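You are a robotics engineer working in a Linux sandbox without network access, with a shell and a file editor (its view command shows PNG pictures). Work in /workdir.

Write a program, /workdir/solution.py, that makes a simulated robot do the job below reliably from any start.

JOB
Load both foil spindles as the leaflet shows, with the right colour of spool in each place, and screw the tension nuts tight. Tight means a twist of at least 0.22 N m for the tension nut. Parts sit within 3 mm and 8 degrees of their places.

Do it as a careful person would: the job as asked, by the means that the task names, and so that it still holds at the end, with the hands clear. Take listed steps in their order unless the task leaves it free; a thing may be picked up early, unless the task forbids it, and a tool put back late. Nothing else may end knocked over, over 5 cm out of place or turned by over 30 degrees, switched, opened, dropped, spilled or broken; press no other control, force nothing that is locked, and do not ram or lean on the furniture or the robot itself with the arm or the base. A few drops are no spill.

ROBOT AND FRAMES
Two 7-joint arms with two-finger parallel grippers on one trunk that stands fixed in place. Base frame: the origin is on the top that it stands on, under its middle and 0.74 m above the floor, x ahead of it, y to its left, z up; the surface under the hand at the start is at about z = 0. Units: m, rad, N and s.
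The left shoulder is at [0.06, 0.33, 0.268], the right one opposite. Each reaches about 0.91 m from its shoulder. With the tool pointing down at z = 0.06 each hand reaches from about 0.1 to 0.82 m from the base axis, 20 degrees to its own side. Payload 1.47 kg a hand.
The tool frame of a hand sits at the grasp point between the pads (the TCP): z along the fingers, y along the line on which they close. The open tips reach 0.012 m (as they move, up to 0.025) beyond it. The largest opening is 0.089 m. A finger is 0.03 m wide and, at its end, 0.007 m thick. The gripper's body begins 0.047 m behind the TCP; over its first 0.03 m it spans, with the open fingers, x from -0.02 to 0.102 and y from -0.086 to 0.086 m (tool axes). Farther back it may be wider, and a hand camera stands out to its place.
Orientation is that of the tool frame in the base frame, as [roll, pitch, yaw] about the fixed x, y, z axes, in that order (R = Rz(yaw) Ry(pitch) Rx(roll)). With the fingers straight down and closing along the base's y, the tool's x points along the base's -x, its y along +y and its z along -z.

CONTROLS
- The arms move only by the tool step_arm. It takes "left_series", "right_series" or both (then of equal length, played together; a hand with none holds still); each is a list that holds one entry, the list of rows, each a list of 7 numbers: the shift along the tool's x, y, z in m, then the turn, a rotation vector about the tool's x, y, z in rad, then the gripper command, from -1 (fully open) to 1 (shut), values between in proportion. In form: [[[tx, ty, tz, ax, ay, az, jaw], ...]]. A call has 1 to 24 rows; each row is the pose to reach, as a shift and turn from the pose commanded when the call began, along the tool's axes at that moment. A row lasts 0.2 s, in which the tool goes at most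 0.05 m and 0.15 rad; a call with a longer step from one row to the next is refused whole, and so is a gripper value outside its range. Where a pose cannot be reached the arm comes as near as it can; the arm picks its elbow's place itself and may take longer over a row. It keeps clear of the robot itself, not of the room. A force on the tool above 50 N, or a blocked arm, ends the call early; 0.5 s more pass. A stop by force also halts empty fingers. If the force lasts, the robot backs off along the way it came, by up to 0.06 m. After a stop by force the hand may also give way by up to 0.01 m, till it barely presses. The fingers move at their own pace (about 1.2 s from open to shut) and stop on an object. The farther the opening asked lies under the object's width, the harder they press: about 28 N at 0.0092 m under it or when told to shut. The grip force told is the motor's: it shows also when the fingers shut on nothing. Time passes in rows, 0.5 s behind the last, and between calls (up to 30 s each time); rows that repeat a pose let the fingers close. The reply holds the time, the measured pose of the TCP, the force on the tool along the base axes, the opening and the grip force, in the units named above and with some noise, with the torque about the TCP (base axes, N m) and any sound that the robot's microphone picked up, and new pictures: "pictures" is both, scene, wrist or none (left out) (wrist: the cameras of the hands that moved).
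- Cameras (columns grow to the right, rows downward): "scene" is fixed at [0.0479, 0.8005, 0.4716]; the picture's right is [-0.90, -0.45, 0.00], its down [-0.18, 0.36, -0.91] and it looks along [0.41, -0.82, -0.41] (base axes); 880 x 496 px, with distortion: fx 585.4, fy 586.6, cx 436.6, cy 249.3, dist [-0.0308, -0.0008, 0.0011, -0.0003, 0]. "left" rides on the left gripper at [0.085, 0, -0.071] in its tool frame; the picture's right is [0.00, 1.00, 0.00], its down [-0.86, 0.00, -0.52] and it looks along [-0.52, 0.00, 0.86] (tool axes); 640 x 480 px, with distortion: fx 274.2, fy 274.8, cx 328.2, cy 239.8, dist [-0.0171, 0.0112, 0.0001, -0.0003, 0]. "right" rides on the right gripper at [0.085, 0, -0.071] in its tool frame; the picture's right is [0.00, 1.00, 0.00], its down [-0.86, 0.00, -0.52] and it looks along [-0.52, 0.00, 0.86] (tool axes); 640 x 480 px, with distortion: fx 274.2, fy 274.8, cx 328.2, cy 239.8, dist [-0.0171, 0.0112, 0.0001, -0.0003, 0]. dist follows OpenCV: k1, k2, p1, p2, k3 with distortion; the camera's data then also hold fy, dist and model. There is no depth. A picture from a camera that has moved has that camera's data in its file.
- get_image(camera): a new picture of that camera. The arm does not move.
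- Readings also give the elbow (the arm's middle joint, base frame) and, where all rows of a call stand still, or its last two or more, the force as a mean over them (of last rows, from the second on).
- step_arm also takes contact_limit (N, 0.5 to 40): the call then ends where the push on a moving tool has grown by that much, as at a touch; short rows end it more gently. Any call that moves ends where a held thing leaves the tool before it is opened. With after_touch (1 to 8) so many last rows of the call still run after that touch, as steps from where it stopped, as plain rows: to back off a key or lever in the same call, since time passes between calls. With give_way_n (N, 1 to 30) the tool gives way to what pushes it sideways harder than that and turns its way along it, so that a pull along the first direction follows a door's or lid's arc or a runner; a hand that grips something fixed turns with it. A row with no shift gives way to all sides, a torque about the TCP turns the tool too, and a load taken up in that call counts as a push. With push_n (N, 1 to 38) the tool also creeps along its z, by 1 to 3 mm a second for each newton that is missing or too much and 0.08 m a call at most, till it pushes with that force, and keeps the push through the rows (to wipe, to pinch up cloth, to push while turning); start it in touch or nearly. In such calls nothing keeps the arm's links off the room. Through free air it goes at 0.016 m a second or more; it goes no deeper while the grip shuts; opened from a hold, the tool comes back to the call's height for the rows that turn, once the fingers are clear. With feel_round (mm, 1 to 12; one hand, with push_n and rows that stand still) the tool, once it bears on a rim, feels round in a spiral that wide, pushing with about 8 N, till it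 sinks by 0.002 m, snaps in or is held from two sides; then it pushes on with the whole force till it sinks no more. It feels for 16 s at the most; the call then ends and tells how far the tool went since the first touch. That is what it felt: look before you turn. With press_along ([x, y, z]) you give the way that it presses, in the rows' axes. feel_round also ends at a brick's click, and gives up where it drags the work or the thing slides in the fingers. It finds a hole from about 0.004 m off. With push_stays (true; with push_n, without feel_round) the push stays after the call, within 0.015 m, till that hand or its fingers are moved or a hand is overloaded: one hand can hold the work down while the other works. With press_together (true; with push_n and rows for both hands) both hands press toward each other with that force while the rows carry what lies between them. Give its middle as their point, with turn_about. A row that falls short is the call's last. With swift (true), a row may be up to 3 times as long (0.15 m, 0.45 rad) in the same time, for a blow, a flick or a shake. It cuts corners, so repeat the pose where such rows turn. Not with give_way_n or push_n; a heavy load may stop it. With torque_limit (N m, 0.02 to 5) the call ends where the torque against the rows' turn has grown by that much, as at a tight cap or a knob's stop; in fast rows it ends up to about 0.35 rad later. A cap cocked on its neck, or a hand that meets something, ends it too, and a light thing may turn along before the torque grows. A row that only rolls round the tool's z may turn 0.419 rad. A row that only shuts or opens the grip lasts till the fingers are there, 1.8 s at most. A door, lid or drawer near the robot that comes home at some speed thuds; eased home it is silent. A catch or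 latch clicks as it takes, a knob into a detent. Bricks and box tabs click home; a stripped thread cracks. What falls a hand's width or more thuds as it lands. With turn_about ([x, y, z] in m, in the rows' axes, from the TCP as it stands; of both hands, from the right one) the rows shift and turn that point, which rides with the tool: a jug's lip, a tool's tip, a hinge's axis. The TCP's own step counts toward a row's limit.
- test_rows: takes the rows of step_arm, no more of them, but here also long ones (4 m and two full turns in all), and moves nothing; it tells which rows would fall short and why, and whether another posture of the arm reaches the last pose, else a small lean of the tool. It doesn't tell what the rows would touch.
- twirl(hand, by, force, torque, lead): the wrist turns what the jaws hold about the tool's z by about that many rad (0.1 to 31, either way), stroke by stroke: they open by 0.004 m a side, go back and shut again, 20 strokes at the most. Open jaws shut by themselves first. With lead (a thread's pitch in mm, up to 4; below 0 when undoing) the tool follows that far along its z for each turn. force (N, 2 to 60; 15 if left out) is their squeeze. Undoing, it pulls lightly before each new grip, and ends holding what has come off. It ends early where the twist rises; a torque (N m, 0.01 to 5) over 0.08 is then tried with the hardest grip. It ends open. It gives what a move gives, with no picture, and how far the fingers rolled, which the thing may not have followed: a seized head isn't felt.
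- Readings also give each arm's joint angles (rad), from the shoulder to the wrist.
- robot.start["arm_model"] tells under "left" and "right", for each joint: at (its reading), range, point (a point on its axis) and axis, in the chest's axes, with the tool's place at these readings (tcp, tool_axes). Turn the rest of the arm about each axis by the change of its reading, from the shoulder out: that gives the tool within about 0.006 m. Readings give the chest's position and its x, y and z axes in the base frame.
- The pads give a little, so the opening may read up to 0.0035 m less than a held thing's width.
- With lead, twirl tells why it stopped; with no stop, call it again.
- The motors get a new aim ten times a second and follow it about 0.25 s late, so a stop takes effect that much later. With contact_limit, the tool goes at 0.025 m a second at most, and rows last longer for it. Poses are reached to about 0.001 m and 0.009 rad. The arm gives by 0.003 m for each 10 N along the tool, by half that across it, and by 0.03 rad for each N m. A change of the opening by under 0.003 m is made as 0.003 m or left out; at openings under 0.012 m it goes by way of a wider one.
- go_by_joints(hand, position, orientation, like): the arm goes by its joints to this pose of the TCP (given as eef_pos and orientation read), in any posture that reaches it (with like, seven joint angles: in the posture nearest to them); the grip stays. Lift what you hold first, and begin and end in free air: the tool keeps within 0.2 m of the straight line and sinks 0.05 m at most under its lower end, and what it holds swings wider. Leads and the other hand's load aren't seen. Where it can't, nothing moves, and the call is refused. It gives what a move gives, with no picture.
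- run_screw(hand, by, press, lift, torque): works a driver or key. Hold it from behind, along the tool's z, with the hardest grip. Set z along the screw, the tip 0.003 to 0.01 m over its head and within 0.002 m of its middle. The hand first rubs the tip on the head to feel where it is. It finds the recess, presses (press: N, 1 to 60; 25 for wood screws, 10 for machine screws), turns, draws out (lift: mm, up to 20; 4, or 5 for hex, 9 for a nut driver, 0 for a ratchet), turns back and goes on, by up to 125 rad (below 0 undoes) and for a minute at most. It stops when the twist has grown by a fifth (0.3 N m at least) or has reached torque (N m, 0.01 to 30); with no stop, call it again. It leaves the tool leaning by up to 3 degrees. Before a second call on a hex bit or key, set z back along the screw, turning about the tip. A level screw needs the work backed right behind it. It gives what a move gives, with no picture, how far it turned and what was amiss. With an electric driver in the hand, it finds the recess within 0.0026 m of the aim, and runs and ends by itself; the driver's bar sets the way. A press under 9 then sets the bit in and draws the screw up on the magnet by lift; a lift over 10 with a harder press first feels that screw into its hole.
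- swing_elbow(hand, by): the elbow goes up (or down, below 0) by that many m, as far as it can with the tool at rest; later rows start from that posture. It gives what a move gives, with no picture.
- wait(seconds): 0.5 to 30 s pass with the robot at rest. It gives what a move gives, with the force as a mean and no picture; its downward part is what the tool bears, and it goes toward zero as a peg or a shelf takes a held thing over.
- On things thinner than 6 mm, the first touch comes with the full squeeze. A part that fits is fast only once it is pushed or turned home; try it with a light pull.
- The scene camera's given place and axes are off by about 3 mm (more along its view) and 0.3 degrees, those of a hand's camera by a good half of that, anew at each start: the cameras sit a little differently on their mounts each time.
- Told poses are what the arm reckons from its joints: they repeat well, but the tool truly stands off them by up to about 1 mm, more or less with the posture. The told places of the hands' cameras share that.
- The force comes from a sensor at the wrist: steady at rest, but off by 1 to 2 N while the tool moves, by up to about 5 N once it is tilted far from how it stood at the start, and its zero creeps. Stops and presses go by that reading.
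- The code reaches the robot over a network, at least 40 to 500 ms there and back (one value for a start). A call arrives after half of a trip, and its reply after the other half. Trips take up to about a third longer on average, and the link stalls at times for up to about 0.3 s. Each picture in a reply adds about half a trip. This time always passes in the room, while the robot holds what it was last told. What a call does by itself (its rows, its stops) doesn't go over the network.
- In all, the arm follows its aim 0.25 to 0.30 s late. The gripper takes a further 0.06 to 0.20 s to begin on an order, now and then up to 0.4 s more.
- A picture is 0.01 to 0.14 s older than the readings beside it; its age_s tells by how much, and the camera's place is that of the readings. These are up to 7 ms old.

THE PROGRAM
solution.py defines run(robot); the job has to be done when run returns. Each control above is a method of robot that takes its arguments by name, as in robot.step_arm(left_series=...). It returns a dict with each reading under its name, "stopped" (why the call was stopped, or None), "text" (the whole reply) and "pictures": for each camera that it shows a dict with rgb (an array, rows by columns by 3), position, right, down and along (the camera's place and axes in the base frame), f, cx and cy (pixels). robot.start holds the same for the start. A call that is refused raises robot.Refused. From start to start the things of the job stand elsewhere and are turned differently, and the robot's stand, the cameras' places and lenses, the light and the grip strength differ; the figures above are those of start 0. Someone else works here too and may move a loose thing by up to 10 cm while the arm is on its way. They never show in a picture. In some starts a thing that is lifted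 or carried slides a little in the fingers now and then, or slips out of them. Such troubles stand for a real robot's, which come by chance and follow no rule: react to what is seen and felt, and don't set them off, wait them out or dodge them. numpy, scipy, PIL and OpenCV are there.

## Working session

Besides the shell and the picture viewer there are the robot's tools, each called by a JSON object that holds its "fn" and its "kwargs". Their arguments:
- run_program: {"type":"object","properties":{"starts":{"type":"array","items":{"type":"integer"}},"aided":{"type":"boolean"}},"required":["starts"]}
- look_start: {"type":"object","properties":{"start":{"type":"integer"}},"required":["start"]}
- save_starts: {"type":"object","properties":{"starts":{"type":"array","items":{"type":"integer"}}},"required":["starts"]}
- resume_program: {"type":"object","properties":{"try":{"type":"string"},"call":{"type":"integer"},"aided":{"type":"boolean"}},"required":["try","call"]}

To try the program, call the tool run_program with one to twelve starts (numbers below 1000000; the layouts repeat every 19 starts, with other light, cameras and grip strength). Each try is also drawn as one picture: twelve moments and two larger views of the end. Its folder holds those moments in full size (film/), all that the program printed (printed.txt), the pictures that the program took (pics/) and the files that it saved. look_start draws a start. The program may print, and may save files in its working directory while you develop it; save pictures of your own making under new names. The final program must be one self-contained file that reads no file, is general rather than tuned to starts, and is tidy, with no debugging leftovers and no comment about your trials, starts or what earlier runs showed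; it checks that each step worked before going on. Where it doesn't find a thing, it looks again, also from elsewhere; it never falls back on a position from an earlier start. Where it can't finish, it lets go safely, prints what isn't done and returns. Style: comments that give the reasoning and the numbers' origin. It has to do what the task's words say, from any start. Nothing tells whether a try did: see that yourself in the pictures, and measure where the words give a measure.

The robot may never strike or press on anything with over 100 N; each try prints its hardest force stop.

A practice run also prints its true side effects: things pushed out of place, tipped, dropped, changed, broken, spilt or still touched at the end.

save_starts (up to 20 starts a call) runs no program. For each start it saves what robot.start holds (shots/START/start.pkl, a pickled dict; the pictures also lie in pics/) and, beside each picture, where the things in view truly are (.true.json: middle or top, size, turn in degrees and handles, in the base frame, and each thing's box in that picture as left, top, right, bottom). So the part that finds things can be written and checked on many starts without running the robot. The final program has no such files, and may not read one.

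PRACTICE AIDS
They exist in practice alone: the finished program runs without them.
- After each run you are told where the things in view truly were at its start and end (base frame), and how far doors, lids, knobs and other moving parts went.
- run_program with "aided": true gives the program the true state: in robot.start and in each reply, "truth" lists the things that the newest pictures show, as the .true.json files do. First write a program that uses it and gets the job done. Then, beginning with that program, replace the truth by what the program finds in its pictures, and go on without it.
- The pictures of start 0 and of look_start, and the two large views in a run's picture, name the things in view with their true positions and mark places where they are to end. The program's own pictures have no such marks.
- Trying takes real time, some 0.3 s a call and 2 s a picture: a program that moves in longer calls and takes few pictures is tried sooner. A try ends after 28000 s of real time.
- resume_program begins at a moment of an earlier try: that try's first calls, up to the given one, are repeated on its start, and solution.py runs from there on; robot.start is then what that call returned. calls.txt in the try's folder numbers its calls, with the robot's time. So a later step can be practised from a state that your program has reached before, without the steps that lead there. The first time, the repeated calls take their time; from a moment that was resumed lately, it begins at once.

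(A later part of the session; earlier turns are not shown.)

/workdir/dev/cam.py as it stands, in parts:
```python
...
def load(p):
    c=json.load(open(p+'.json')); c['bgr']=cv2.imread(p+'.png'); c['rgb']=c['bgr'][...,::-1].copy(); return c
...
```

View /workdir/dev/a.png

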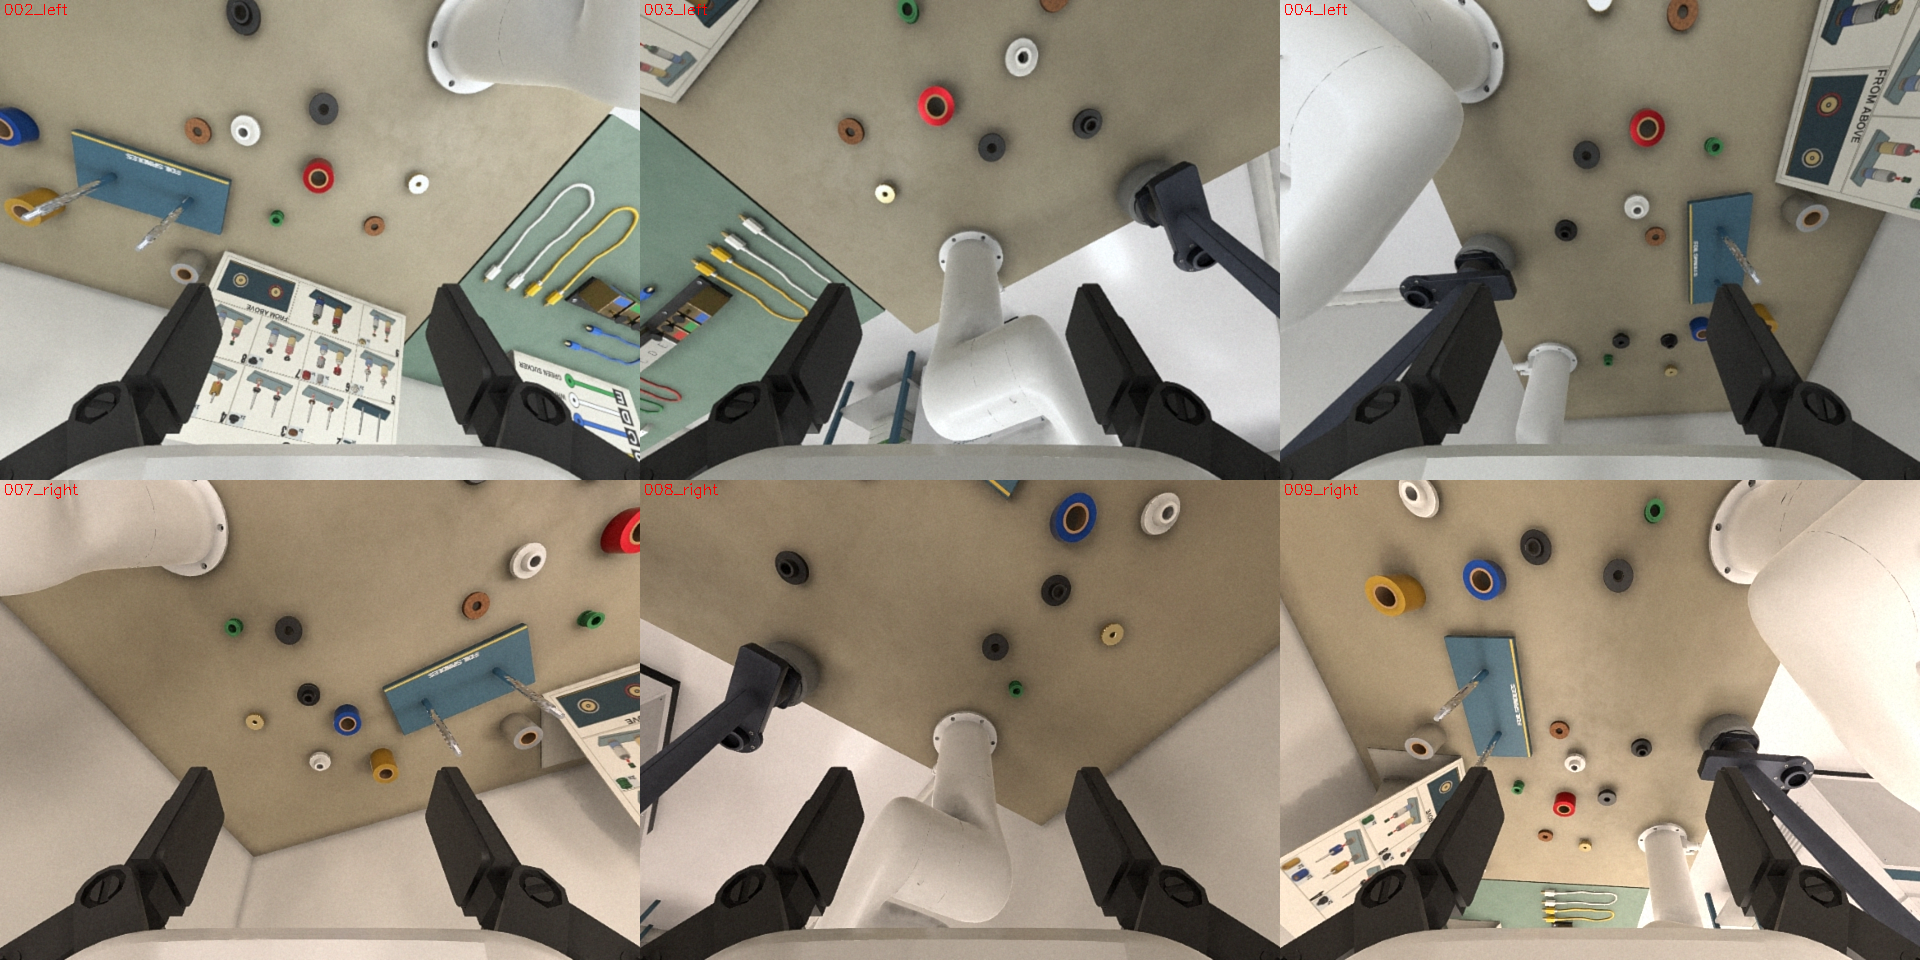

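{"fn": "run_program", "kwargs": {"starts": [30,35,36,39,41,43,44,48,49,54], "aided": true}}

```text
start 30: the program ran to its end; ended at 12 s after 9 calls; force stops 0; side effects: none; picture: runs/012_start30/film.png
truly, at the start (base frame, m): spindle stand middle [0.429, 0.107, 0.085], turned -94.0 degrees; brake disc middle [0.308, -0.08, 0.005], turned 177.0 degrees; end cone middle [0.341, 0.471, 0.011], turned 128.0 degrees; wide foil spool middle [0.48, -0.097, 0.025], turned -117.0 degrees; double cone middle [0.247, 0.223, 0.017], turned 144.0 degrees; narrow foil spool middle [0.439, 0.398, 0.015], turned -69.0 degrees; end cone middle [0.233, 0.37, 0.011], turned -79.0 degrees; tension spring middle [0.555, 0.154, 0.01], turned 22.0 degrees; brake disc middle [0.491, -0.225, 0.005], turned -92.0 degrees; end cone middle [0.367, -0.36, 0.011], turned 26.0 degrees; narrow foil spool middle [0.384, -0.214, 0.015], turned -42.0 degrees; double cone middle [0.191, 0.123, 0.017], turned -1.0 degrees; wide foil spool middle [0.389, 0.306, 0.025], turned -69.0 degrees; end cone middle [0.207, -0.27, 0.011], turned -124.0 degrees; tension spring middle [0.295, -0.203, 0.01], turned 139.0 degrees; tension nut middle [0.316, 0.283, 0.008], turned 171.0 degrees
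truly, at the end (base frame, m): spindle stand middle [0.429, 0.107, 0.085], turned -94.0 degrees; brake disc middle [0.308, -0.08, 0.005], turned 177.0 degrees; end cone middle [0.341, 0.471, 0.011], turned 128.0 degrees; wide foil spool middle [0.48, -0.097, 0.025], turned -117.0 degrees; double cone middle [0.247, 0.223, 0.017], turned 144.0 degrees; narrow foil spool middle [0.439, 0.398, 0.015], turned -69.0 degrees; end cone middle [0.233, 0.37, 0.011], turned -79.0 degrees; tension spring middle [0.555, 0.154, 0.01], turned 22.0 degrees; brake disc middle [0.491, -0.225, 0.005], turned -92.0 degrees; end cone middle [0.367, -0.36, 0.011], turned 26.0 degrees; narrow foil spool middle [0.384, -0.214, 0.015], turned -42.0 degrees; double cone middle [0.191, 0.123, 0.017], turned -1.0 degrees; wide foil spool middle [0.389, 0.306, 0.025], turned -69.0 degrees; end cone middle [0.207, -0.27, 0.011], turned -124.0 degrees; tension spring middle [0.295, -0.203, 0.01], turned 139.0 degrees; tension nut middle [0.316, 0.283, 0.008], turned 171.0 degrees
[ 0.64 -0.81 -0.02  2.26 -0.02  1.69 -2.1 ] [ 0.66  -0.815 -0.031  2.26  -0.026  1.693 -2.093]
[ 0.64 -0.81 -0.02  2.26 -0.02  1.69 -2.1 ] [ 0.579 -0.801  0.014  2.255  0.007  1.677 -2.142]

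start 35: the program ran to its end; ended at 12 s after 9 calls; force stops 0; side effects: none; picture: runs/012_start35/film.png
truly, at the start (base frame, m): spindle stand middle [0.453, -0.035, 0.085], turned -90.0 degrees; brake disc middle [0.339, 0.179, 0.005], turned -135.0 degrees; end cone middle [0.194, 0.069, 0.011], turned -134.0 degrees; wide foil spool middle [0.446, -0.218, 0.025], turned -38.0 degrees; double cone middle [0.582, 0.015, 0.017], turned 165.0 degrees; narrow foil spool middle [0.451, 0.3, 0.015], turned -84.0 degrees; end cone middle [0.143, 0.231, 0.011], turned -84.0 degrees; tension spring middle [0.415, 0.226, 0.01], turned -166.0 degrees; brake disc middle [0.322, -0.059, 0.005], turned 158.0 degrees; end cone middle [0.153, -0.203, 0.011], turned -73.0 degrees; narrow foil spool middle [0.596, -0.295, 0.015], turned 173.0 degrees; double cone middle [0.566, -0.166, 0.017], turned -146.0 degrees; wide foil spool middle [0.481, 0.168, 0.025], turned -47.0 degrees; end cone middle [0.276, -0.266, 0.011], turned -125.0 degrees; tension spring middle [0.589, -0.075, 0.01], turned 34.0 degrees; tension nut middle [0.228, 0.351, 0.008], turned -93.0 degrees
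truly, at the end (base frame, m): spindle stand middle [0.453, -0.035, 0.085], turned -90.0 degrees; brake disc middle [0.339, 0.179, 0.005], turned -135.0 degrees; end cone middle [0.194, 0.069, 0.011], turned -134.0 degrees; wide foil spool middle [0.446, -0.218, 0.025], turned -38.0 degrees; double cone middle [0.582, 0.015, 0.017], turned 165.0 degrees; narrow foil spool middle [0.451, 0.3, 0.015], turned -84.0 degrees; end cone middle [0.143, 0.231, 0.011], turned -84.0 degrees; tension spring middle [0.415, 0.226, 0.01], turned -166.0 degrees; brake disc middle [0.322, -0.059, 0.005], turned 158.0 degrees; end cone middle [0.153, -0.203, 0.011], turned -73.0 degrees; narrow foil spool middle [0.596, -0.295, 0.015], turned 173.0 degrees; double cone middle [0.566, -0.166, 0.017], turned -146.0 degrees; wide foil spool middle [0.481, 0.168, 0.025], turned -47.0 degrees; end cone middle [0.276, -0.266, 0.011], turned -125.0 degrees; tension spring middle [0.589, -0.075, 0.01], turned 34.0 degrees; tension nut middle [0.228, 0.351, 0.008], turned -93.0 degrees
[ 0.64 -0.81 -0.02  2.26 -0.02  1.69 -2.1 ] [ 0.653 -0.815 -0.03   2.262 -0.019  1.691 -2.1  ]
[ 0.65 -0.81 -0.02  2.26 -0.02  1.69 -2.1 ] [ 0.661 -0.819 -0.033  2.262 -0.026  1.691 -2.089]

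start 36: the program ran to its end; ended at 12 s after 9 calls; force stops 0; side effects: none; picture: runs/012_start36/film.png
truly, at the start (base frame, m): spindle stand middle [0.198, -0.172, 0.085], turned 0.0 degrees; brake disc middle [0.243, -0.022, 0.005], turned 104.0 degrees; end cone middle [0.214, 0.072, 0.011], turned 96.0 degrees; wide foil spool middle [0.391, -0.217, 0.025], turned -136.0 degrees; double cone middle [0.169, 0.252, 0.017], turned -166.0 degrees; narrow foil spool middle [0.374, 0.285, 0.015], turned 2.0 degrees; end cone middle [0.292, 0.275, 0.011], turned -81.0 degrees; tension spring middle [0.419, -0.002, 0.01], turned -164.0 degrees; brake disc middle [0.345, -0.042, 0.005], turned -7.0 degrees; end cone middle [0.487, -0.343, 0.011], turned -114.0 degrees; narrow foil spool middle [0.378, -0.317, 0.015], turned -60.0 degrees; double cone middle [0.339, -0.454, 0.017], turned 68.0 degrees; wide foil spool middle [0.3, 0.078, 0.025], turned -64.0 degrees; end cone middle [0.255, -0.376, 0.011], turned -67.0 degrees; tension spring middle [0.358, -0.392, 0.01], turned -109.0 degrees; tension nut middle [0.38, 0.185, 0.008], turned -13.0 degrees
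truly, at the end (base frame, m): spindle stand middle [0.198, -0.172, 0.085], turned 0.0 degrees; brake disc middle [0.243, -0.022, 0.005], turned 104.0 degrees; end cone middle [0.214, 0.072, 0.011], turned 96.0 degrees; wide foil spool middle [0.391, -0.217, 0.025], turned -136.0 degrees; double cone middle [0.169, 0.252, 0.017], turned -166.0 degrees; narrow foil spool middle [0.374, 0.285, 0.015], turned 2.0 degrees; end cone middle [0.292, 0.275, 0.011], turned -81.0 degrees; tension spring middle [0.419, -0.002, 0.01], turned -164.0 degrees; brake disc middle [0.345, -0.042, 0.005], turned -7.0 degrees; end cone middle [0.487, -0.343, 0.011], turned -114.0 degrees; narrow foil spool middle [0.378, -0.317, 0.015], turned -60.0 degrees; double cone middle [0.339, -0.454, 0.017], turned 68.0 degrees; wide foil spool middle [0.3, 0.078, 0.025], turned -64.0 degrees; end cone middle [0.255, -0.376, 0.011], turned -67.0 degrees; tension spring middle [0.358, -0.392, 0.01], turned -109.0 degrees; tension nut middle [0.38, 0.185, 0.008], turned -13.0 degrees
[ 0.64 -0.81 -0.02  2.26 -0.02  1.69 -2.1 ] [ 0.658 -0.817 -0.03   2.264 -0.024  1.689 -2.093]
[ 0.64 -0.81 -0.02  2.26 -0.02  1.69 -2.1 ] [ 0.661 -0.812 -0.033  2.26  -0.023  1.693 -2.091]

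start 39: the program ran to its end; ended at 12 s after 9 calls; force stops 0; side effects: none; picture: runs/012_start39/film.png
truly, at the start (base frame, m): spindle stand middle [0.219, 0.065, 0.085], turned -158.0 degrees; brake disc middle [0.134, 0.459, 0.005], turned 4.0 degrees; end cone middle [-0.02, 0.211, 0.011], turned 89.0 degrees; wide foil spool middle [0.263, -0.205, 0.025], turned 15.0 degrees; double cone middle [0.319, 0.402, 0.017], turned 122.0 degrees; narrow foil spool middle [0.231, 0.342, 0.015], turned 119.0 degrees; end cone middle [0.209, 0.266, 0.011], turned -97.0 degrees; tension spring middle [0.316, 0.33, 0.01], turned 169.0 degrees; brake disc middle [0.424, -0.017, 0.005], turned 24.0 degrees; end cone middle [0.172, -0.123, 0.011], turned -82.0 degrees; narrow foil spool middle [0.361, -0.25, 0.015], turned -59.0 degrees; wide foil spool middle [0.28, 0.218, 0.025], turned -172.0 degrees; tension spring middle [0.253, -0.106, 0.01], turned 0.0 degrees; tension nut middle [0.199, 0.2, 0.008], turned 179.0 degrees; tension nut middle [0.184, -0.239, 0.008], turned -24.0 degrees; spindle leaflet middle [0.473, 0.325, 0.133], turned -93.0 degrees
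truly, at the end (base frame, m): spindle stand middle [0.219, 0.065, 0.085], turned -158.0 degrees; brake disc middle [0.134, 0.459, 0.005], turned 4.0 degrees; end cone middle [-0.02, 0.211, 0.011], turned 89.0 degrees; wide foil spool middle [0.263, -0.205, 0.025], turned 15.0 degrees; double cone middle [0.319, 0.402, 0.017], turned 122.0 degrees; narrow foil spool middle [0.231, 0.342, 0.015], turned 119.0 degrees; end cone middle [0.209, 0.266, 0.011], turned -97.0 degrees; tension spring middle [0.316, 0.33, 0.01], turned 169.0 degrees; brake disc middle [0.424, -0.017, 0.005], turned 24.0 degrees; end cone middle [0.172, -0.123, 0.011], turned -82.0 degrees; narrow foil spool middle [0.361, -0.25, 0.015], turned -59.0 degrees; double cone middle [0.022, -0.12, 0.017], turned -119.0 degrees; wide foil spool middle [0.28, 0.218, 0.025], turned -172.0 degrees; end cone middle [0.039, -0.233, 0.011], turned -84.0 degrees; tension spring middle [0.253, -0.106, 0.01], turned 0.0 degrees; tension nut middle [0.199, 0.2, 0.008], turned 179.0 degrees
[ 0.64 -0.81 -0.02  2.26 -0.02  1.69 -2.1 ] [ 0.661 -0.812 -0.03   2.258 -0.028  1.693 -2.086]
[ 0.64 -0.81 -0.02  2.26 -0.02  1.69 -2.1 ] [ 0.66  -0.819 -0.031  2.262 -0.024  1.689 -2.093]

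start 41: the program ran to its end; ended at 12 s after 9 calls; force stops 0; side effects: none; picture: runs/012_start41/film.png
truly, at the start (base frame, m): spindle stand middle [0.167, -0.144, 0.085], turned 8.0 degrees; brake disc middle [0.426, -0.142, 0.005], turned -164.0 degrees; end cone middle [0.144, -0.028, 0.011], turned -146.0 degrees; wide foil spool middle [0.507, -0.286, 0.025], turned -103.0 degrees; double cone middle [0.122, 0.094, 0.017], turned -81.0 degrees; narrow foil spool middle [0.304, 0.197, 0.015], turned 174.0 degrees; end cone middle [0.212, 0.214, 0.011], turned -114.0 degrees; tension spring middle [0.478, -0.077, 0.01], turned 52.0 degrees; brake disc middle [0.335, -0.495, 0.005], turned 18.0 degrees; end cone middle [0.276, -0.323, 0.011], turned -10.0 degrees; narrow foil spool middle [0.376, -0.39, 0.015], turned -41.0 degrees; double cone middle [0.414, -0.271, 0.017], turned 119.0 degrees; wide foil spool middle [0.328, 0.102, 0.025], turned -176.0 degrees; tension spring middle [0.518, -0.154, 0.01], turned 169.0 degrees; tension nut middle [0.285, 0.299, 0.008], turned 40.0 degrees; tension nut middle [0.255, -0.454, 0.008], turned -98.0 degrees
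truly, at the end (base frame, m): spindle stand middle [0.167, -0.144, 0.085], turned 8.0 degrees; brake disc middle [0.426, -0.142, 0.005], turned -164.0 degrees; end cone middle [0.144, -0.028, 0.011], turned -146.0 degrees; wide foil spool middle [0.507, -0.286, 0.025], turned -103.0 degrees; double cone middle [0.122, 0.094, 0.017], turned -81.0 degrees; narrow foil spool middle [0.304, 0.197, 0.015], turned 174.0 degrees; end cone middle [0.212, 0.214, 0.011], turned -114.0 degrees; tension spring middle [0.478, -0.077, 0.01], turned 52.0 degrees; brake disc middle [0.335, -0.495, 0.005], turned 18.0 degrees; end cone middle [0.276, -0.323, 0.011], turned -10.0 degrees; narrow foil spool middle [0.376, -0.39, 0.015], turned -41.0 degrees; double cone middle [0.414, -0.271, 0.017], turned 119.0 degrees; wide foil spool middle [0.328, 0.102, 0.025], turned -176.0 degrees; end cone middle [0.106, -0.431, 0.011], turned -125.0 degrees; tension spring middle [0.518, -0.154, 0.01], turned 169.0 degrees; tension nut middle [0.285, 0.299, 0.008], turned 40.0 degrees
[ 0.64 -0.81 -0.02  2.26 -0.02  1.69 -2.1 ] [ 0.658 -0.819 -0.03   2.264 -0.024  1.689 -2.091]
[ 0.64 -0.81 -0.02  2.26 -0.02  1.69 -2.1 ] [ 0.663 -0.815 -0.033  2.262 -0.026  1.691 -2.093]

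start 43: the program ran to its end; ended at 15 s after 9 calls; force stops 0; side effects: none; picture: runs/012_start43/film.png
truly, at the start (base frame, m): spindle stand middle [0.44, 0.099, 0.085], turned 166.0 degrees; brake disc middle [0.243, 0.242, 0.005], turned 143.0 degrees; end cone middle [0.227, 0.13, 0.011], turned -117.0 degrees; wide foil spool middle [0.459, -0.095, 0.025], turned 178.0 degrees; double cone middle [0.182, 0.381, 0.017], turned 78.0 degrees; narrow foil spool middle [0.36, 0.327, 0.015], turned -107.0 degrees; end cone middle [0.234, 0.463, 0.011], turned -119.0 degrees; tension spring middle [0.392, 0.451, 0.01], turned 169.0 degrees; brake disc middle [0.225, -0.25, 0.005], turned 136.0 degrees; end cone middle [0.211, 0.056, 0.011], turned -176.0 degrees; narrow foil spool middle [0.565, -0.119, 0.015], turned 89.0 degrees; wide foil spool middle [0.349, 0.238, 0.025], turned 146.0 degrees; tension spring middle [0.412, -0.038, 0.01], turned -8.0 degrees; tension nut middle [0.304, 0.462, 0.008], turned -156.0 degrees; tension nut middle [0.335, -0.099, 0.008], turned 135.0 degrees; spindle leaflet middle [0.538, 0.46, 0.133], turned -91.0 degrees
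truly, at the end (base frame, m): spindle stand middle [0.44, 0.099, 0.085], turned 166.0 degrees; brake disc middle [0.243, 0.242, 0.005], turned 143.0 degrees; end cone middle [0.227, 0.13, 0.011], turned -117.0 degrees; wide foil spool middle [0.459, -0.095, 0.025], turned 178.0 degrees; double cone middle [0.182, 0.381, 0.017], turned 78.0 degrees; narrow foil spool middle [0.36, 0.327, 0.015], turned -107.0 degrees; end cone middle [0.234, 0.463, 0.011], turned -119.0 degrees; tension spring middle [0.392, 0.451, 0.01], turned 169.0 degrees; brake disc middle [0.225, -0.25, 0.005], turned 136.0 degrees; end cone middle [0.211, 0.056, 0.011], turned -176.0 degrees; narrow foil spool middle [0.565, -0.119, 0.015], turned 89.0 degrees; double cone middle [0.134, -0.042, 0.017], turned 67.0 degrees; wide foil spool middle [0.349, 0.238, 0.025], turned 146.0 degrees; end cone middle [0.128, -0.125, 0.011], turned -101.0 degrees; tension spring middle [0.412, -0.038, 0.01], turned -8.0 degrees; tension nut middle [0.304, 0.462, 0.008], turned -156.0 degrees
[ 0.64 -0.81 -0.02  2.26 -0.02  1.69  2.1 ] [ 0.581 -0.813  0.012  2.26   0.005  1.691  2.059]
[ 0.64 -0.81 -0.02  2.26 -0.02  1.69 -2.1 ] [ 0.555 -0.525  0.122  2.068  0.024  1.59  -2.192]

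start 44: the program ran to its end; ended at 11 s after 9 calls; force stops 0; side effects: none; picture: runs/012_start44/film.png
truly, at the start (base frame, m): spindle stand middle [0.518, -0.146, 0.085], turned 92.0 degrees; brake disc middle [0.325, -0.075, 0.005], turned -123.0 degrees; end cone middle [0.263, 0.057, 0.011], turned -61.0 degrees; wide foil spool middle [0.351, -0.26, 0.025], turned -73.0 degrees; double cone middle [0.31, 0.274, 0.017], turned 25.0 degrees; narrow foil spool middle [0.407, 0.161, 0.015], turned -72.0 degrees; end cone middle [0.223, 0.134, 0.011], turned -95.0 degrees; tension spring middle [0.422, -0.056, 0.01], turned 107.0 degrees; brake disc middle [0.26, -0.39, 0.005], turned -18.0 degrees; end cone middle [0.391, -0.546, 0.011], turned -59.0 degrees; narrow foil spool middle [0.415, -0.431, 0.015], turned 77.0 degrees; double cone middle [0.51, -0.336, 0.017], turned 73.0 degrees; wide foil spool middle [0.394, 0.057, 0.025], turned 44.0 degrees; end cone middle [0.264, -0.455, 0.011], turned -89.0 degrees; tension spring middle [0.249, -0.139, 0.01], turned 0.0 degrees; tension nut middle [0.338, 0.194, 0.008], turned -93.0 degrees
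truly, at the end (base frame, m): spindle stand middle [0.518, -0.146, 0.085], turned 92.0 degrees; brake disc middle [0.325, -0.075, 0.005], turned -123.0 degrees; end cone middle [0.263, 0.057, 0.011], turned -61.0 degrees; wide foil spool middle [0.351, -0.26, 0.025], turned -73.0 degrees; double cone middle [0.31, 0.274, 0.017], turned 25.0 degrees; narrow foil spool middle [0.407, 0.161, 0.015], turned -72.0 degrees; end cone middle [0.223, 0.134, 0.011], turned -95.0 degrees; tension spring middle [0.422, -0.056, 0.01], turned 107.0 degrees; brake disc middle [0.26, -0.39, 0.005], turned -18.0 degrees; end cone middle [0.391, -0.546, 0.011], turned -59.0 degrees; narrow foil spool middle [0.415, -0.431, 0.015], turned 77.0 degrees; double cone middle [0.51, -0.336, 0.017], turned 73.0 degrees; wide foil spool middle [0.394, 0.057, 0.025], turned 44.0 degrees; end cone middle [0.264, -0.455, 0.011], turned -89.0 degrees; tension spring middle [0.249, -0.139, 0.01], turned 0.0 degrees; tension nut middle [0.338, 0.194, 0.008], turned -93.0 degrees
[ 0.64 -0.81 -0.02  2.26 -0.02  1.69 -2.1 ] [ 0.661 -0.815 -0.031  2.262 -0.026  1.691 -2.087]
[ 0.64 -0.81 -0.02  2.26 -0.02  1.69 -2.1 ] [ 0.663 -0.813 -0.035  2.26  -0.026  1.695 -2.087]

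start 48: the program ran to its end; ended at 12 s after 9 calls; force stops 0; side effects: none; picture: runs/012_start48/film.png
truly, at the start (base frame, m): spindle stand middle [0.231, -0.129, 0.085], turned -138.0 degrees; brake disc middle [0.137, -0.078, 0.005], turned -1.0 degrees; end cone middle [0.17, 0.036, 0.011], turned 161.0 degrees; wide foil spool middle [0.25, -0.403, 0.025], turned -38.0 degrees; double cone middle [0.218, 0.163, 0.017], turned -76.0 degrees; narrow foil spool middle [0.393, 0.137, 0.015], turned -121.0 degrees; end cone middle [0.353, 0.206, 0.011], turned -160.0 degrees; tension spring middle [0.101, 0.134, 0.01], turned 129.0 degrees; end cone middle [0.062, 0.084, 0.011], turned 139.0 degrees; narrow foil spool middle [0.037, -0.196, 0.015], turned 81.0 degrees; double cone middle [-0.135, -0.344, 0.017], turned -56.0 degrees; wide foil spool middle [0.323, 0.081, 0.025], turned 67.0 degrees; tension spring middle [-0.134, -0.015, 0.01], turned -112.0 degrees; tension nut middle [0.489, 0.232, 0.008], turned 21.0 degrees; tension nut middle [-0.082, -0.288, 0.008], turned -149.0 degrees; spindle leaflet middle [0.61, 0.011, 0.133], turned -134.0 degrees
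truly, at the end (base frame, m): spindle stand middle [0.231, -0.129, 0.085], turned -138.0 degrees; brake disc middle [0.137, -0.078, 0.005], turned -1.0 degrees; end cone middle [0.17, 0.036, 0.011], turned 161.0 degrees; wide foil spool middle [0.25, -0.403, 0.025], turned -38.0 degrees; double cone middle [0.218, 0.163, 0.017], turned -76.0 degrees; narrow foil spool middle [0.393, 0.137, 0.015], turned -121.0 degrees; end cone middle [0.353, 0.206, 0.011], turned -160.0 degrees; tension spring middle [0.101, 0.134, 0.01], turned 129.0 degrees; brake disc middle [-0.026, -0.112, 0.005], turned -110.0 degrees; end cone middle [0.062, 0.084, 0.011], turned 139.0 degrees; narrow foil spool middle [0.037, -0.196, 0.015], turned 81.0 degrees; double cone middle [-0.135, -0.344, 0.017], turned -56.0 degrees; wide foil spool middle [0.323, 0.081, 0.025], turned 67.0 degrees; end cone middle [-0.138, -0.109, 0.011], turned -121.0 degrees; tension spring middle [-0.134, -0.015, 0.01], turned -112.0 degrees; tension nut middle [0.489, 0.232, 0.008], turned 21.0 degrees
[ 0.65 -0.81 -0.02  2.26 -0.02  1.69 -2.1 ] [ 0.661 -0.813 -0.037  2.258 -0.024  1.693 -2.094]
[ 0.64 -0.81 -0.02  2.26 -0.02  1.69 -2.1 ] [ 0.665 -0.817 -0.033  2.262 -0.026  1.689 -2.089]

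start 49: the program ran to its end; ended at 16 s after 9 calls; force stops 0; side effects: none; picture: runs/012_start49/film.png
truly, at the start (base frame, m): spindle stand middle [0.429, 0.107, 0.085], turned -94.0 degrees; brake disc middle [0.308, -0.08, 0.005], turned 177.0 degrees; end cone middle [0.341, 0.471, 0.011], turned 128.0 degrees; wide foil spool middle [0.48, -0.097, 0.025], turned -117.0 degrees; double cone middle [0.247, 0.223, 0.017], turned 144.0 degrees; narrow foil spool middle [0.439, 0.398, 0.015], turned -69.0 degrees; end cone middle [0.233, 0.37, 0.011], turned -79.0 degrees; tension spring middle [0.555, 0.154, 0.01], turned 22.0 degrees; brake disc middle [0.491, -0.225, 0.005], turned -92.0 degrees; end cone middle [0.367, -0.36, 0.011], turned 26.0 degrees; narrow foil spool middle [0.384, -0.214, 0.015], turned -42.0 degrees; double cone middle [0.191, 0.123, 0.017], turned -1.0 degrees; wide foil spool middle [0.389, 0.306, 0.025], turned -69.0 degrees; tension spring middle [0.295, -0.203, 0.01], turned 139.0 degrees; tension nut middle [0.316, 0.283, 0.008], turned 171.0 degrees; tension nut middle [0.302, -0.344, 0.008], turned 4.0 degrees
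truly, at the end (base frame, m): spindle stand middle [0.429, 0.107, 0.085], turned -94.0 degrees; brake disc middle [0.308, -0.08, 0.005], turned 177.0 degrees; end cone middle [0.341, 0.471, 0.011], turned 128.0 degrees; wide foil spool middle [0.48, -0.097, 0.025], turned -117.0 degrees; double cone middle [0.247, 0.223, 0.017], turned 144.0 degrees; narrow foil spool middle [0.439, 0.398, 0.015], turned -69.0 degrees; end cone middle [0.233, 0.37, 0.011], turned -79.0 degrees; tension spring middle [0.555, 0.154, 0.01], turned 22.0 degrees; brake disc middle [0.491, -0.225, 0.005], turned -92.0 degrees; end cone middle [0.367, -0.36, 0.011], turned 26.0 degrees; narrow foil spool middle [0.384, -0.214, 0.015], turned -42.0 degrees; double cone middle [0.191, 0.123, 0.017], turned -1.0 degrees; wide foil spool middle [0.389, 0.306, 0.025], turned -69.0 degrees; end cone middle [0.207, -0.27, 0.011], turned -124.0 degrees; tension spring middle [0.295, -0.203, 0.01], turned 139.0 degrees; tension nut middle [0.316, 0.283, 0.008], turned 171.0 degrees
[ 0.64 -0.81 -0.02  2.26 -0.02  1.69  2.1 ] [ 0.579 -0.808  0.01   2.258  0.007  1.693  2.063]
[ 0.65 -0.81 -0.02  2.26 -0.02  1.69 -2.1 ] [ 0.576 -0.808  0.026  2.262  0.     1.681 -2.14 ]

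start 54: the program ran to its end; ended at 12 s after 9 calls; force stops 0; side effects: none; picture: runs/012_start54/film.png
truly, at the start (base frame, m): spindle stand middle [0.453, -0.035, 0.085], turned -90.0 degrees; brake disc middle [0.339, 0.178, 0.005], turned -135.0 degrees; end cone middle [0.194, 0.069, 0.011], turned -134.0 degrees; wide foil spool middle [0.446, -0.218, 0.025], turned -38.0 degrees; double cone middle [0.582, 0.015, 0.017], turned 165.0 degrees; narrow foil spool middle [0.451, 0.3, 0.015], turned -84.0 degrees; end cone middle [0.143, 0.231, 0.011], turned -84.0 degrees; tension spring middle [0.415, 0.226, 0.01], turned -166.0 degrees; brake disc middle [0.321, -0.059, 0.005], turned 157.0 degrees; end cone middle [0.153, -0.203, 0.011], turned -73.0 degrees; narrow foil spool middle [0.595, -0.295, 0.015], turned 173.0 degrees; double cone middle [0.566, -0.166, 0.017], turned -146.0 degrees; wide foil spool middle [0.481, 0.168, 0.025], turned -47.0 degrees; end cone middle [0.276, -0.266, 0.011], turned -125.0 degrees; tension spring middle [0.589, -0.075, 0.01], turned 34.0 degrees; tension nut middle [0.228, 0.351, 0.008], turned -93.0 degrees
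truly, at the end (base frame, m): spindle stand middle [0.453, -0.035, 0.085], turned -90.0 degrees; brake disc middle [0.339, 0.178, 0.005], turned -135.0 degrees; end cone middle [0.194, 0.069, 0.011], turned -134.0 degrees; wide foil spool middle [0.446, -0.218, 0.025], turned -38.0 degrees; double cone middle [0.582, 0.015, 0.017], turned 165.0 degrees; narrow foil spool middle [0.451, 0.3, 0.015], turned -84.0 degrees; end cone middle [0.143, 0.231, 0.011], turned -84.0 degrees; tension spring middle [0.415, 0.226, 0.01], turned -166.0 degrees; brake disc middle [0.321, -0.059, 0.005], turned 157.0 degrees; end cone middle [0.153, -0.203, 0.011], turned -73.0 degrees; narrow foil spool middle [0.595, -0.295, 0.015], turned 173.0 degrees; double cone middle [0.566, -0.166, 0.017], turned -146.0 degrees; wide foil spool middle [0.481, 0.168, 0.025], turned -47.0 degrees; end cone middle [0.276, -0.266, 0.011], turned -125.0 degrees; tension spring middle [0.589, -0.075, 0.01], turned 34.0 degrees; tension nut middle [0.228, 0.351, 0.008], turned -93.0 degrees
[ 0.64 -0.81 -0.02  2.26 -0.02  1.69 -2.1 ] [ 0.66  -0.813 -0.031  2.26  -0.023  1.693 -2.093]
[ 0.64 -0.81 -0.02  2.26 -0.02  1.69 -2.1 ] [ 0.663 -0.815 -0.033  2.258 -0.024  1.695 -2.091]
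```

```bash
cd /workdir && cat > dev/data.py <<'EOF'
import pickle, glob, os, json, cv2, numpy as np
def log(run):
    out=[]
    with open(run+'/log.pkl','rb') as f:
        while True:
            try: out.append(pickle.load(f))
            except Exception: break
    return out
def index(run):
    p=run+'/index.pkl'
    cache='/tmp/idx_'+os.path.basename(run)+'.pkl'
    if os.path.exists(cache): return pickle.load(open(cache,'rb'))
    d={int(cv2.imread(f).astype('int64').sum()):f for f in sorted(glob.glob(run+'/pics/*.png'))}
    pickle.dump(d,open(cache,'wb')); return d
def shots(run,cams=('left','right')):
    """(call number, camera, picture dict, reply, file)"""
    idx=index(run); out=[]
    for n,(name,kw,r) in enumerate(log(run)):
        for c,p in (r.get('pictures') or {}).items():
            if c in cams and p['sum'] in idx: out.append((n,c,p,r,idx[p['sum']]))
    return out
def pic(s):
    p=dict(s[2]); p['rgb']=cv2.imread(s[4])[...,::-1].copy(); return p
def startno(run): return int(run.split('start')[-1])
SURVEYS=sorted(glob.glob('/workdir/runs/01[012]_start*'),key=startno)
def truths():
    cache='/workdir/dev/truths.pkl'
    if os.path.exists(cache): return pickle.load(open(cache,'rb'))
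    T={}
    for run in SURVEYS:
        L=T.setdefault(startno(run)%19,[])
        for name,kw,r in log(run):
            for t in r.get('truth') or []:
                if not any(u['name']==t['name'] and np.hypot(*np.subtract(u['centre'],t['centre'])[:2])<0.02 for u in L): L.append(t)
    for f in glob.glob('/workdir/shots/*/pics/*.true.json'):
        L=T[int(f.split('/')[3])%19]
        for t in json.load(open(f))['things']:
            if not any(u['name']==t['name'] and np.hypot(*np.subtract(u['centre'],t['centre'])[:2])<0.02 for u in L): L.append(t)
    pickle.dump(T,open(cache,'wb')); return T
EOF
cd dev && python3 -c "
from data import *
for k,v in sorted(truths().items()): print(k,len(v),[(t['centre'],t['yaw'],t['size']) for t in v if 'leaflet' in t['name']])
for r in SURVEYS: print(r[-12:],len(shots(r)),end='; ')
L=log('/workdir/runs/012_start43')
print(L[5][1]); print(L[5][2]['text']); print(L[7][2]['text'])
"
```

```text
0 0 []
1 19 [([0.473, 0.325, 0.133], -93.0, [0.42, 0.193, 0.265])]
2 16 []
3 17 []
4 0 []
5 18 [([0.538, 0.459, 0.133], -91.0, [0.42, 0.193, 0.265])]
6 17 [([0.584, 0.232, 0.133], -90.0, [0.42, 0.193, 0.265])]
7 16 []
8 0 []
9 0 []
10 18 [([0.61, 0.012, 0.133], -134.0, [0.42, 0.193, 0.265])]
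11 17 []
12 0 []
13 0 []
14 0 []
15 0 []
16 17 []
17 16 []
18 0 []
/010_start20 8; /011_start21 8; /010_start22 8; /011_start23 8; /011_start24 8; /011_start25 8; /011_start26 8; /011_start27 8; /011_start28 8; /010_start29 8; /012_start30 8; /011_start31 8; /011_start32 8; /010_start33 8; /011_start34 8; /012_start35 8; /012_start36 8; /011_start37 8; /011_start38 8; /012_start39 8; /012_start41 8; /012_start43 8; /012_start44 8; /012_start48 8; /012_start49 8; /012_start54 8; {'hand': 'right', 'position': [0.24998746740367223, -0.19988522313593476, 0.3799987501988491], 'like': [0.6440847017577696, -0.8110824217585444, -0.023551947866839118, 2.258518459046642, -0.01719282461448257, 1.6939692866358396, -2.1], 'orientation': [3.141546181954941, 3.513585554548726e-05, 2.725634162962195]}
time_s: 10.0
left_eef_pos: [0.2499, 0.1997, 0.3796]
left_orientation: [3.138, 0.0, -2.722]
left_contact_force: [0.4, 0.1, 0.0]
left_moment: [-0.02, 0.07, 0.01]
left_gripper_width: 0.0889
left_grip_force: 0.0
left_joint angles: [1.993, -1.19, -0.536, 2.19, -0.553, 2.023, -1.21]
left_elbow: [0.189, 0.552, 0.4191]
right_eef_pos: [0.3022, -0.1245, 0.387]
right_orientation: [-3.124, 0.031, 2.854]
right_contact_force: [0.5, -0.1, -0.1]
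right_moment: [0.01, 0.06, 0.0]
right_gripper_width: 0.0889
right_grip_force: 0.0
right_joint angles: [0.555, -0.525, 0.122, 2.068, 0.024, 1.59, -2.192]
right_elbow: [-0.0302, -0.3783, 0.548]
the right forearm leant on something, up to 111 N
chest position: [-0.0001, -0.0, 0.2679]
chest axes: [[1.0, 0.0, 0.0], [0.0, 1.0, 0.0], [0.0, 0.0, 1.0]]
hardest press of base, trunk or arm so far: 94 N
stops so far: 1
stopped (right hand): the arm was blocked (forearm on something outside); the commanded pose is now the measured one
time_s: 12.3
left_eef_pos: [0.2499, 0.1996, 0.3796]
left_orientation: [3.138, 0.0, -2.722]
left_contact_force: [0.3, 0.0, 0.0]
left_moment: [0.0, 0.06, 0.01]
left_gripper_width: 0.0889
left_grip_force: 0.0
left_joint angles: [1.993, -1.19, -0.536, 2.19, -0.553, 2.023, -1.21]
left_elbow: [0.189, 0.552, 0.4191]
right_eef_pos: [0.3025, -0.1247, 0.3868]
right_orientation: [3.105, 0.002, 0.749]
right_contact_force: [0.1, 0.2, -0.1]
right_moment: [-0.03, 0.01, 0.0]
right_gripper_width: 0.0889
right_grip_force: 0.0
right_joint angles: [0.058, -0.599, 0.447, 2.059, 0.211, 1.623, -0.3]
right_elbow: [-0.0669, -0.3151, 0.5369]
right joints allow a turn about the tool's z of: [4.538, -3.142]
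chest position: [-0.0001, -0.0, 0.2679]
chest axes: [[1.0, 0.0, 0.0], [0.0, 1.0, 0.0], [0.0, 0.0, 1.0]]
hardest press of base, trunk or arm so far: 94 N
stops so far: 1
```

View /workdir/runs/012_start43/film.png

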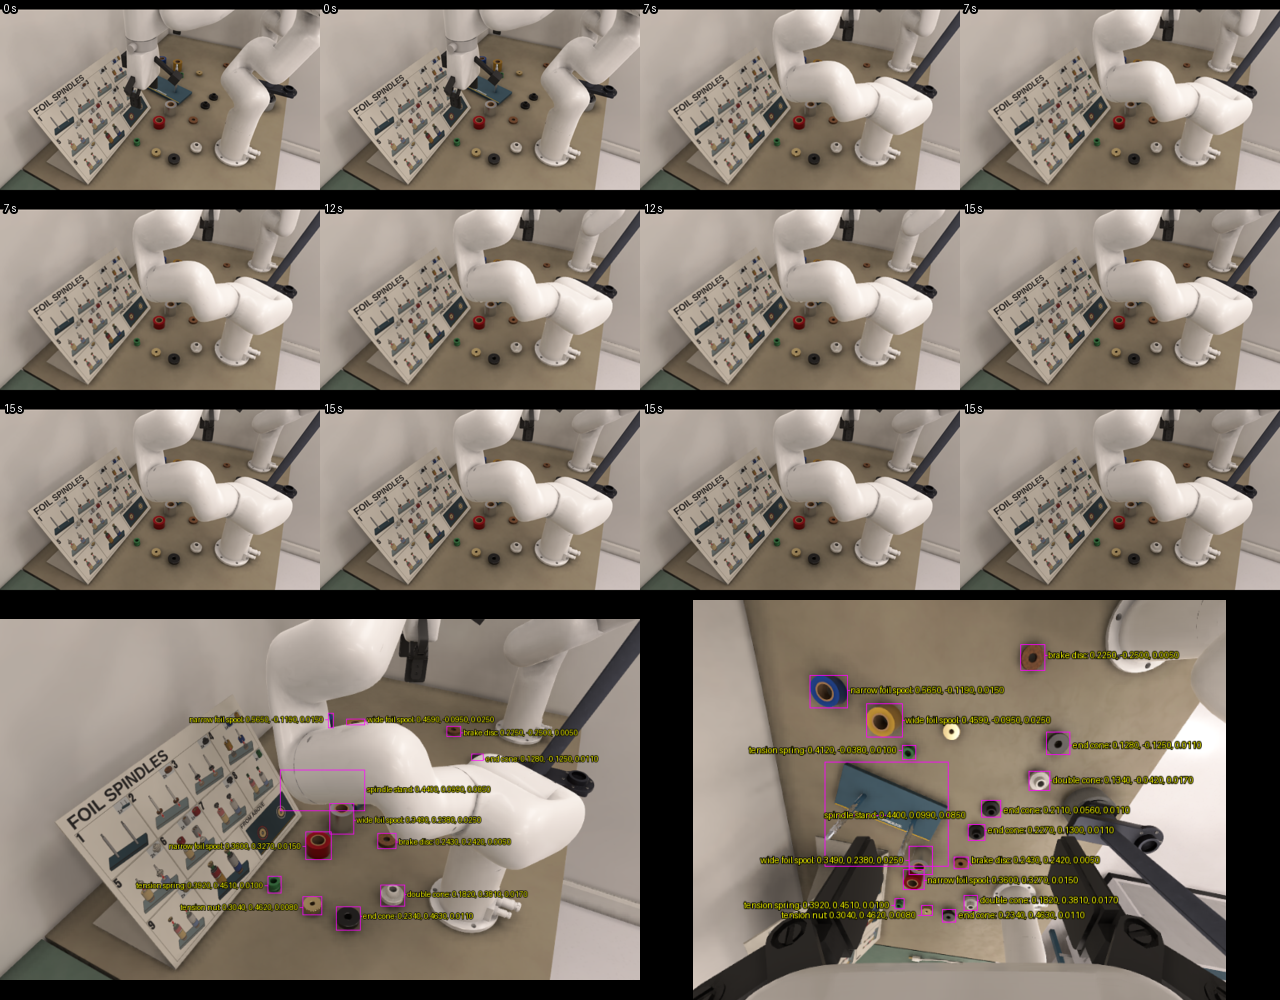

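```bash
cd /workdir/dev && python3 -c "
from data import *
for r in SURVEYS:
    L=log(r)
    print(r[-12:],startno(r)%19,L[0][2]['left_joint angles'],L[0][2]['right_joint angles'],[ (i,x[2]['stopped']) for i,x in enumerate(L) if x[2].get('stopped')],[l for x in L for l in x[2].get('text','').split('\n') if 'leant' in l or 'hardest' in l][:1])
L=log('/workdir/runs/012_start43')
for x in L: print(x[0],x[2].get('time_s'),x[2].get('left_joint angles'),x[2].get('right_joint angles'))
"
```

```text
/010_start20 1 [-1.21, -0.29, 0.81, 2.08, 0.218, 1.271, 2.655] [0.635, -0.148, 0.075, 1.906, 0.012, 1.382, -2.436] [] []
/011_start21 2 [0.681, -0.304, -0.264, 2.161, -0.08, 1.278, -2.69] [1.089, -0.546, -0.435, 2.18, -0.22, 1.468, -2.405] [] []
/010_start22 3 [0.503, -0.023, 0.066, 1.925, 0.002, 1.239, -2.573] [1.489, -0.853, -0.874, 2.124, -0.621, 1.639, -2.37] [] []
/011_start23 4 [0.609, -0.176, 0.079, 2.066, 0.016, 1.248, -2.459] [1.276, -0.789, -0.7, 2.161, -0.475, 1.63, -2.431] [] []
/011_start24 5 [-0.757, -0.361, 0.237, 2.023, 0.084, 1.47, 2.601] [0.552, 0.188, 0.182, 1.504, -0.033, 1.452, -2.409] [(5, 'stopped (right hand): the arm was blocked (forearm on something outside); the commanded pose is now the measured one')] ['the right forearm leant on something, up to 129 N']
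/011_start25 6 [0.696, -0.213, -0.019, 2.002, -0.005, 1.353, -2.461] [1.189, -0.929, -0.668, 2.29, -0.524, 1.649, -2.438] [] []
/011_start26 7 [0.237, 0.162, 0.391, 1.491, -0.063, 1.499, -2.512] [1.3, -0.756, -0.702, 2.114, -0.463, 1.642, -2.429] [] []
/011_start27 8 [0.696, -0.22, -0.024, 2.011, -0.005, 1.351, -2.466] [1.299, -0.745, -0.782, 2.285, -0.501, 1.454, -2.405] [] []
/011_start28 9 [0.574, -0.487, -0.269, 2.306, -0.129, 1.309, -2.772] [1.454, -0.363, -0.923, 2.199, -0.309, 1.185, -2.456] [(5, 'stopped (right hand): the arm was blocked; the commanded pose is now the measured one')] ['the right forearm leant on something, up to 41 N']
/010_start29 10 [0.761, -0.367, -0.148, 2.112, -0.054, 1.393, -2.508] [1.072, -0.55, -0.429, 2.224, -0.222, 1.431, -2.412] [] []
/012_start30 11 [1.288, -0.806, -0.75, 2.265, -0.517, 1.532, -2.405] [0.539, 0.026, 0.066, 1.871, -0.002, 1.244, -2.536] [(5, 'stopped (right hand): the arm was blocked (forearm on something outside); the commanded pose is now the measured one')] ['the right forearm leant on something, up to 26 N']
/011_start31 12 [1.115, -0.602, -0.456, 2.206, -0.255, 1.487, -2.388] [0.274, 0.035, 0.241, 1.847, -0.007, 1.258, -2.621] [(5, 'stopped (right hand): the arm was blocked (forearm on something outside); the commanded pose is now the measured one')] ['the right forearm leant on something, up to 35 N']
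/011_start32 13 [0.737, -0.248, -0.072, 2.012, -0.017, 1.375, -2.473] [1.344, -0.665, -0.796, 2.215, -0.461, 1.443, -2.412] [] []
/010_start33 14 [1.443, -0.831, -0.763, 2.11, -0.541, 1.684, -2.337] [0.642, -0.216, 0.026, 1.97, 0.005, 1.386, -2.473] [] []
/011_start34 15 [0.234, 0.12, 0.34, 1.564, -0.04, 1.463, -2.564] [1.286, -0.777, -0.696, 2.129, -0.466, 1.644, -2.433] [] []
/012_start35 16 [0.654, -0.393, -0.278, 2.169, -0.108, 1.354, -2.721] [0.93, -0.351, -0.279, 2.161, -0.098, 1.319, -2.454] [] []
/012_start36 17 [0.698, -0.185, -0.225, 2.114, -0.044, 1.208, -2.649] [1.48, -0.916, -0.838, 2.128, -0.635, 1.702, -2.351] [] []
/011_start37 18 [-0.735, -0.344, 0.318, 2.142, 0.108, 1.33, 2.681] [0.442, 0.304, 0.281, 1.48, -0.086, 1.37, -2.414] [(5, 'stopped (right hand): the arm was blocked (forearm on something outside); the commanded pose is now the measured one')] ['the right forearm leant on something, up to 28 N']
/011_start38 0 [0.684, -0.297, -0.26, 2.121, -0.079, 1.309, -2.686] [1.454, -0.335, -0.895, 2.114, -0.274, 1.253, -2.466] [] []
/012_start39 1 [1.031, -0.637, -0.569, 2.131, -0.326, 1.567, -2.581] [0.644, -0.213, 0.028, 2.032, 0.002, 1.319, -2.466] [] []
/012_start41 3 [0.496, -0.033, 0.059, 1.986, 0.003, 1.189, -2.587] [1.395, -0.553, -0.873, 2.253, -0.433, 1.293, -2.412] [] []
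/012_start43 5 [-0.703, -0.597, 0.152, 2.402, 0.087, 1.332, 2.541] [0.74, 0.124, 0.157, 1.634, -0.019, 1.388, -2.241] [(5, 'stopped (right hand): the arm was blocked (forearm on something outside); the commanded pose is now the measured one')] ['the right forearm leant on something, up to 111 N']
/012_start44 6 [0.449, 0.091, 0.187, 1.941, -0.019, 1.112, -2.499] [1.262, -0.812, -0.695, 2.187, -0.483, 1.628, -2.431] [] []
/012_start48 10 [1.262, -0.438, -0.744, 2.149, -0.298, 1.333, -2.501] [1.147, -0.401, -0.649, 2.126, -0.244, 1.347, -2.548] [] []
/012_start49 11 [-1.553, -0.417, 1.206, 1.937, 0.396, 1.377, 2.684] [0.073, 0.154, 0.429, 1.74, -0.065, 1.264, -2.623] [(5, 'stopped (right hand): the arm was blocked (forearm on something outside); the commanded pose is now the measured one')] ['the right forearm leant on something, up to 38 N']
/012_start54 16 [0.923, -0.555, -0.326, 2.229, -0.171, 1.447, -2.478] [0.963, -0.363, -0.312, 2.171, -0.113, 1.319, -2.445] [] []
start 0.0 [-0.703, -0.597, 0.152, 2.402, 0.087, 1.332, 2.541] [0.74, 0.124, 0.157, 1.634, -0.019, 1.388, -2.241]
go_by_joints 2.4 [0.581, -0.813, 0.012, 2.26, 0.005, 1.691, 2.059] [0.74, 0.124, 0.157, 1.632, -0.019, 1.388, -2.241]
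get_image None None None
step_arm 4.6 [1.274, -0.902, -0.344, 2.246, -0.271, 1.759, 0.372] [0.74, 0.124, 0.157, 1.634, -0.019, 1.388, -2.241]
step_arm 6.7 [1.995, -1.194, -0.536, 2.19, -0.555, 2.026, -1.213] [0.74, 0.124, 0.157, 1.632, -0.019, 1.388, -2.241]
go_by_joints 10.0 [1.993, -1.19, -0.536, 2.19, -0.553, 2.023, -1.21] [0.555, -0.525, 0.122, 2.068, 0.024, 1.59, -2.192]
get_image None None None
step_arm 12.3 [1.993, -1.19, -0.536, 2.19, -0.553, 2.023, -1.21] [0.058, -0.599, 0.447, 2.059, 0.211, 1.623, -0.3]
step_arm 14.4 [1.993, -1.19, -0.536, 2.19, -0.553, 2.023, -1.21] [-0.529, -0.862, 0.71, 2.032, 0.501, 1.773, 1.456]
get_image None None None
```

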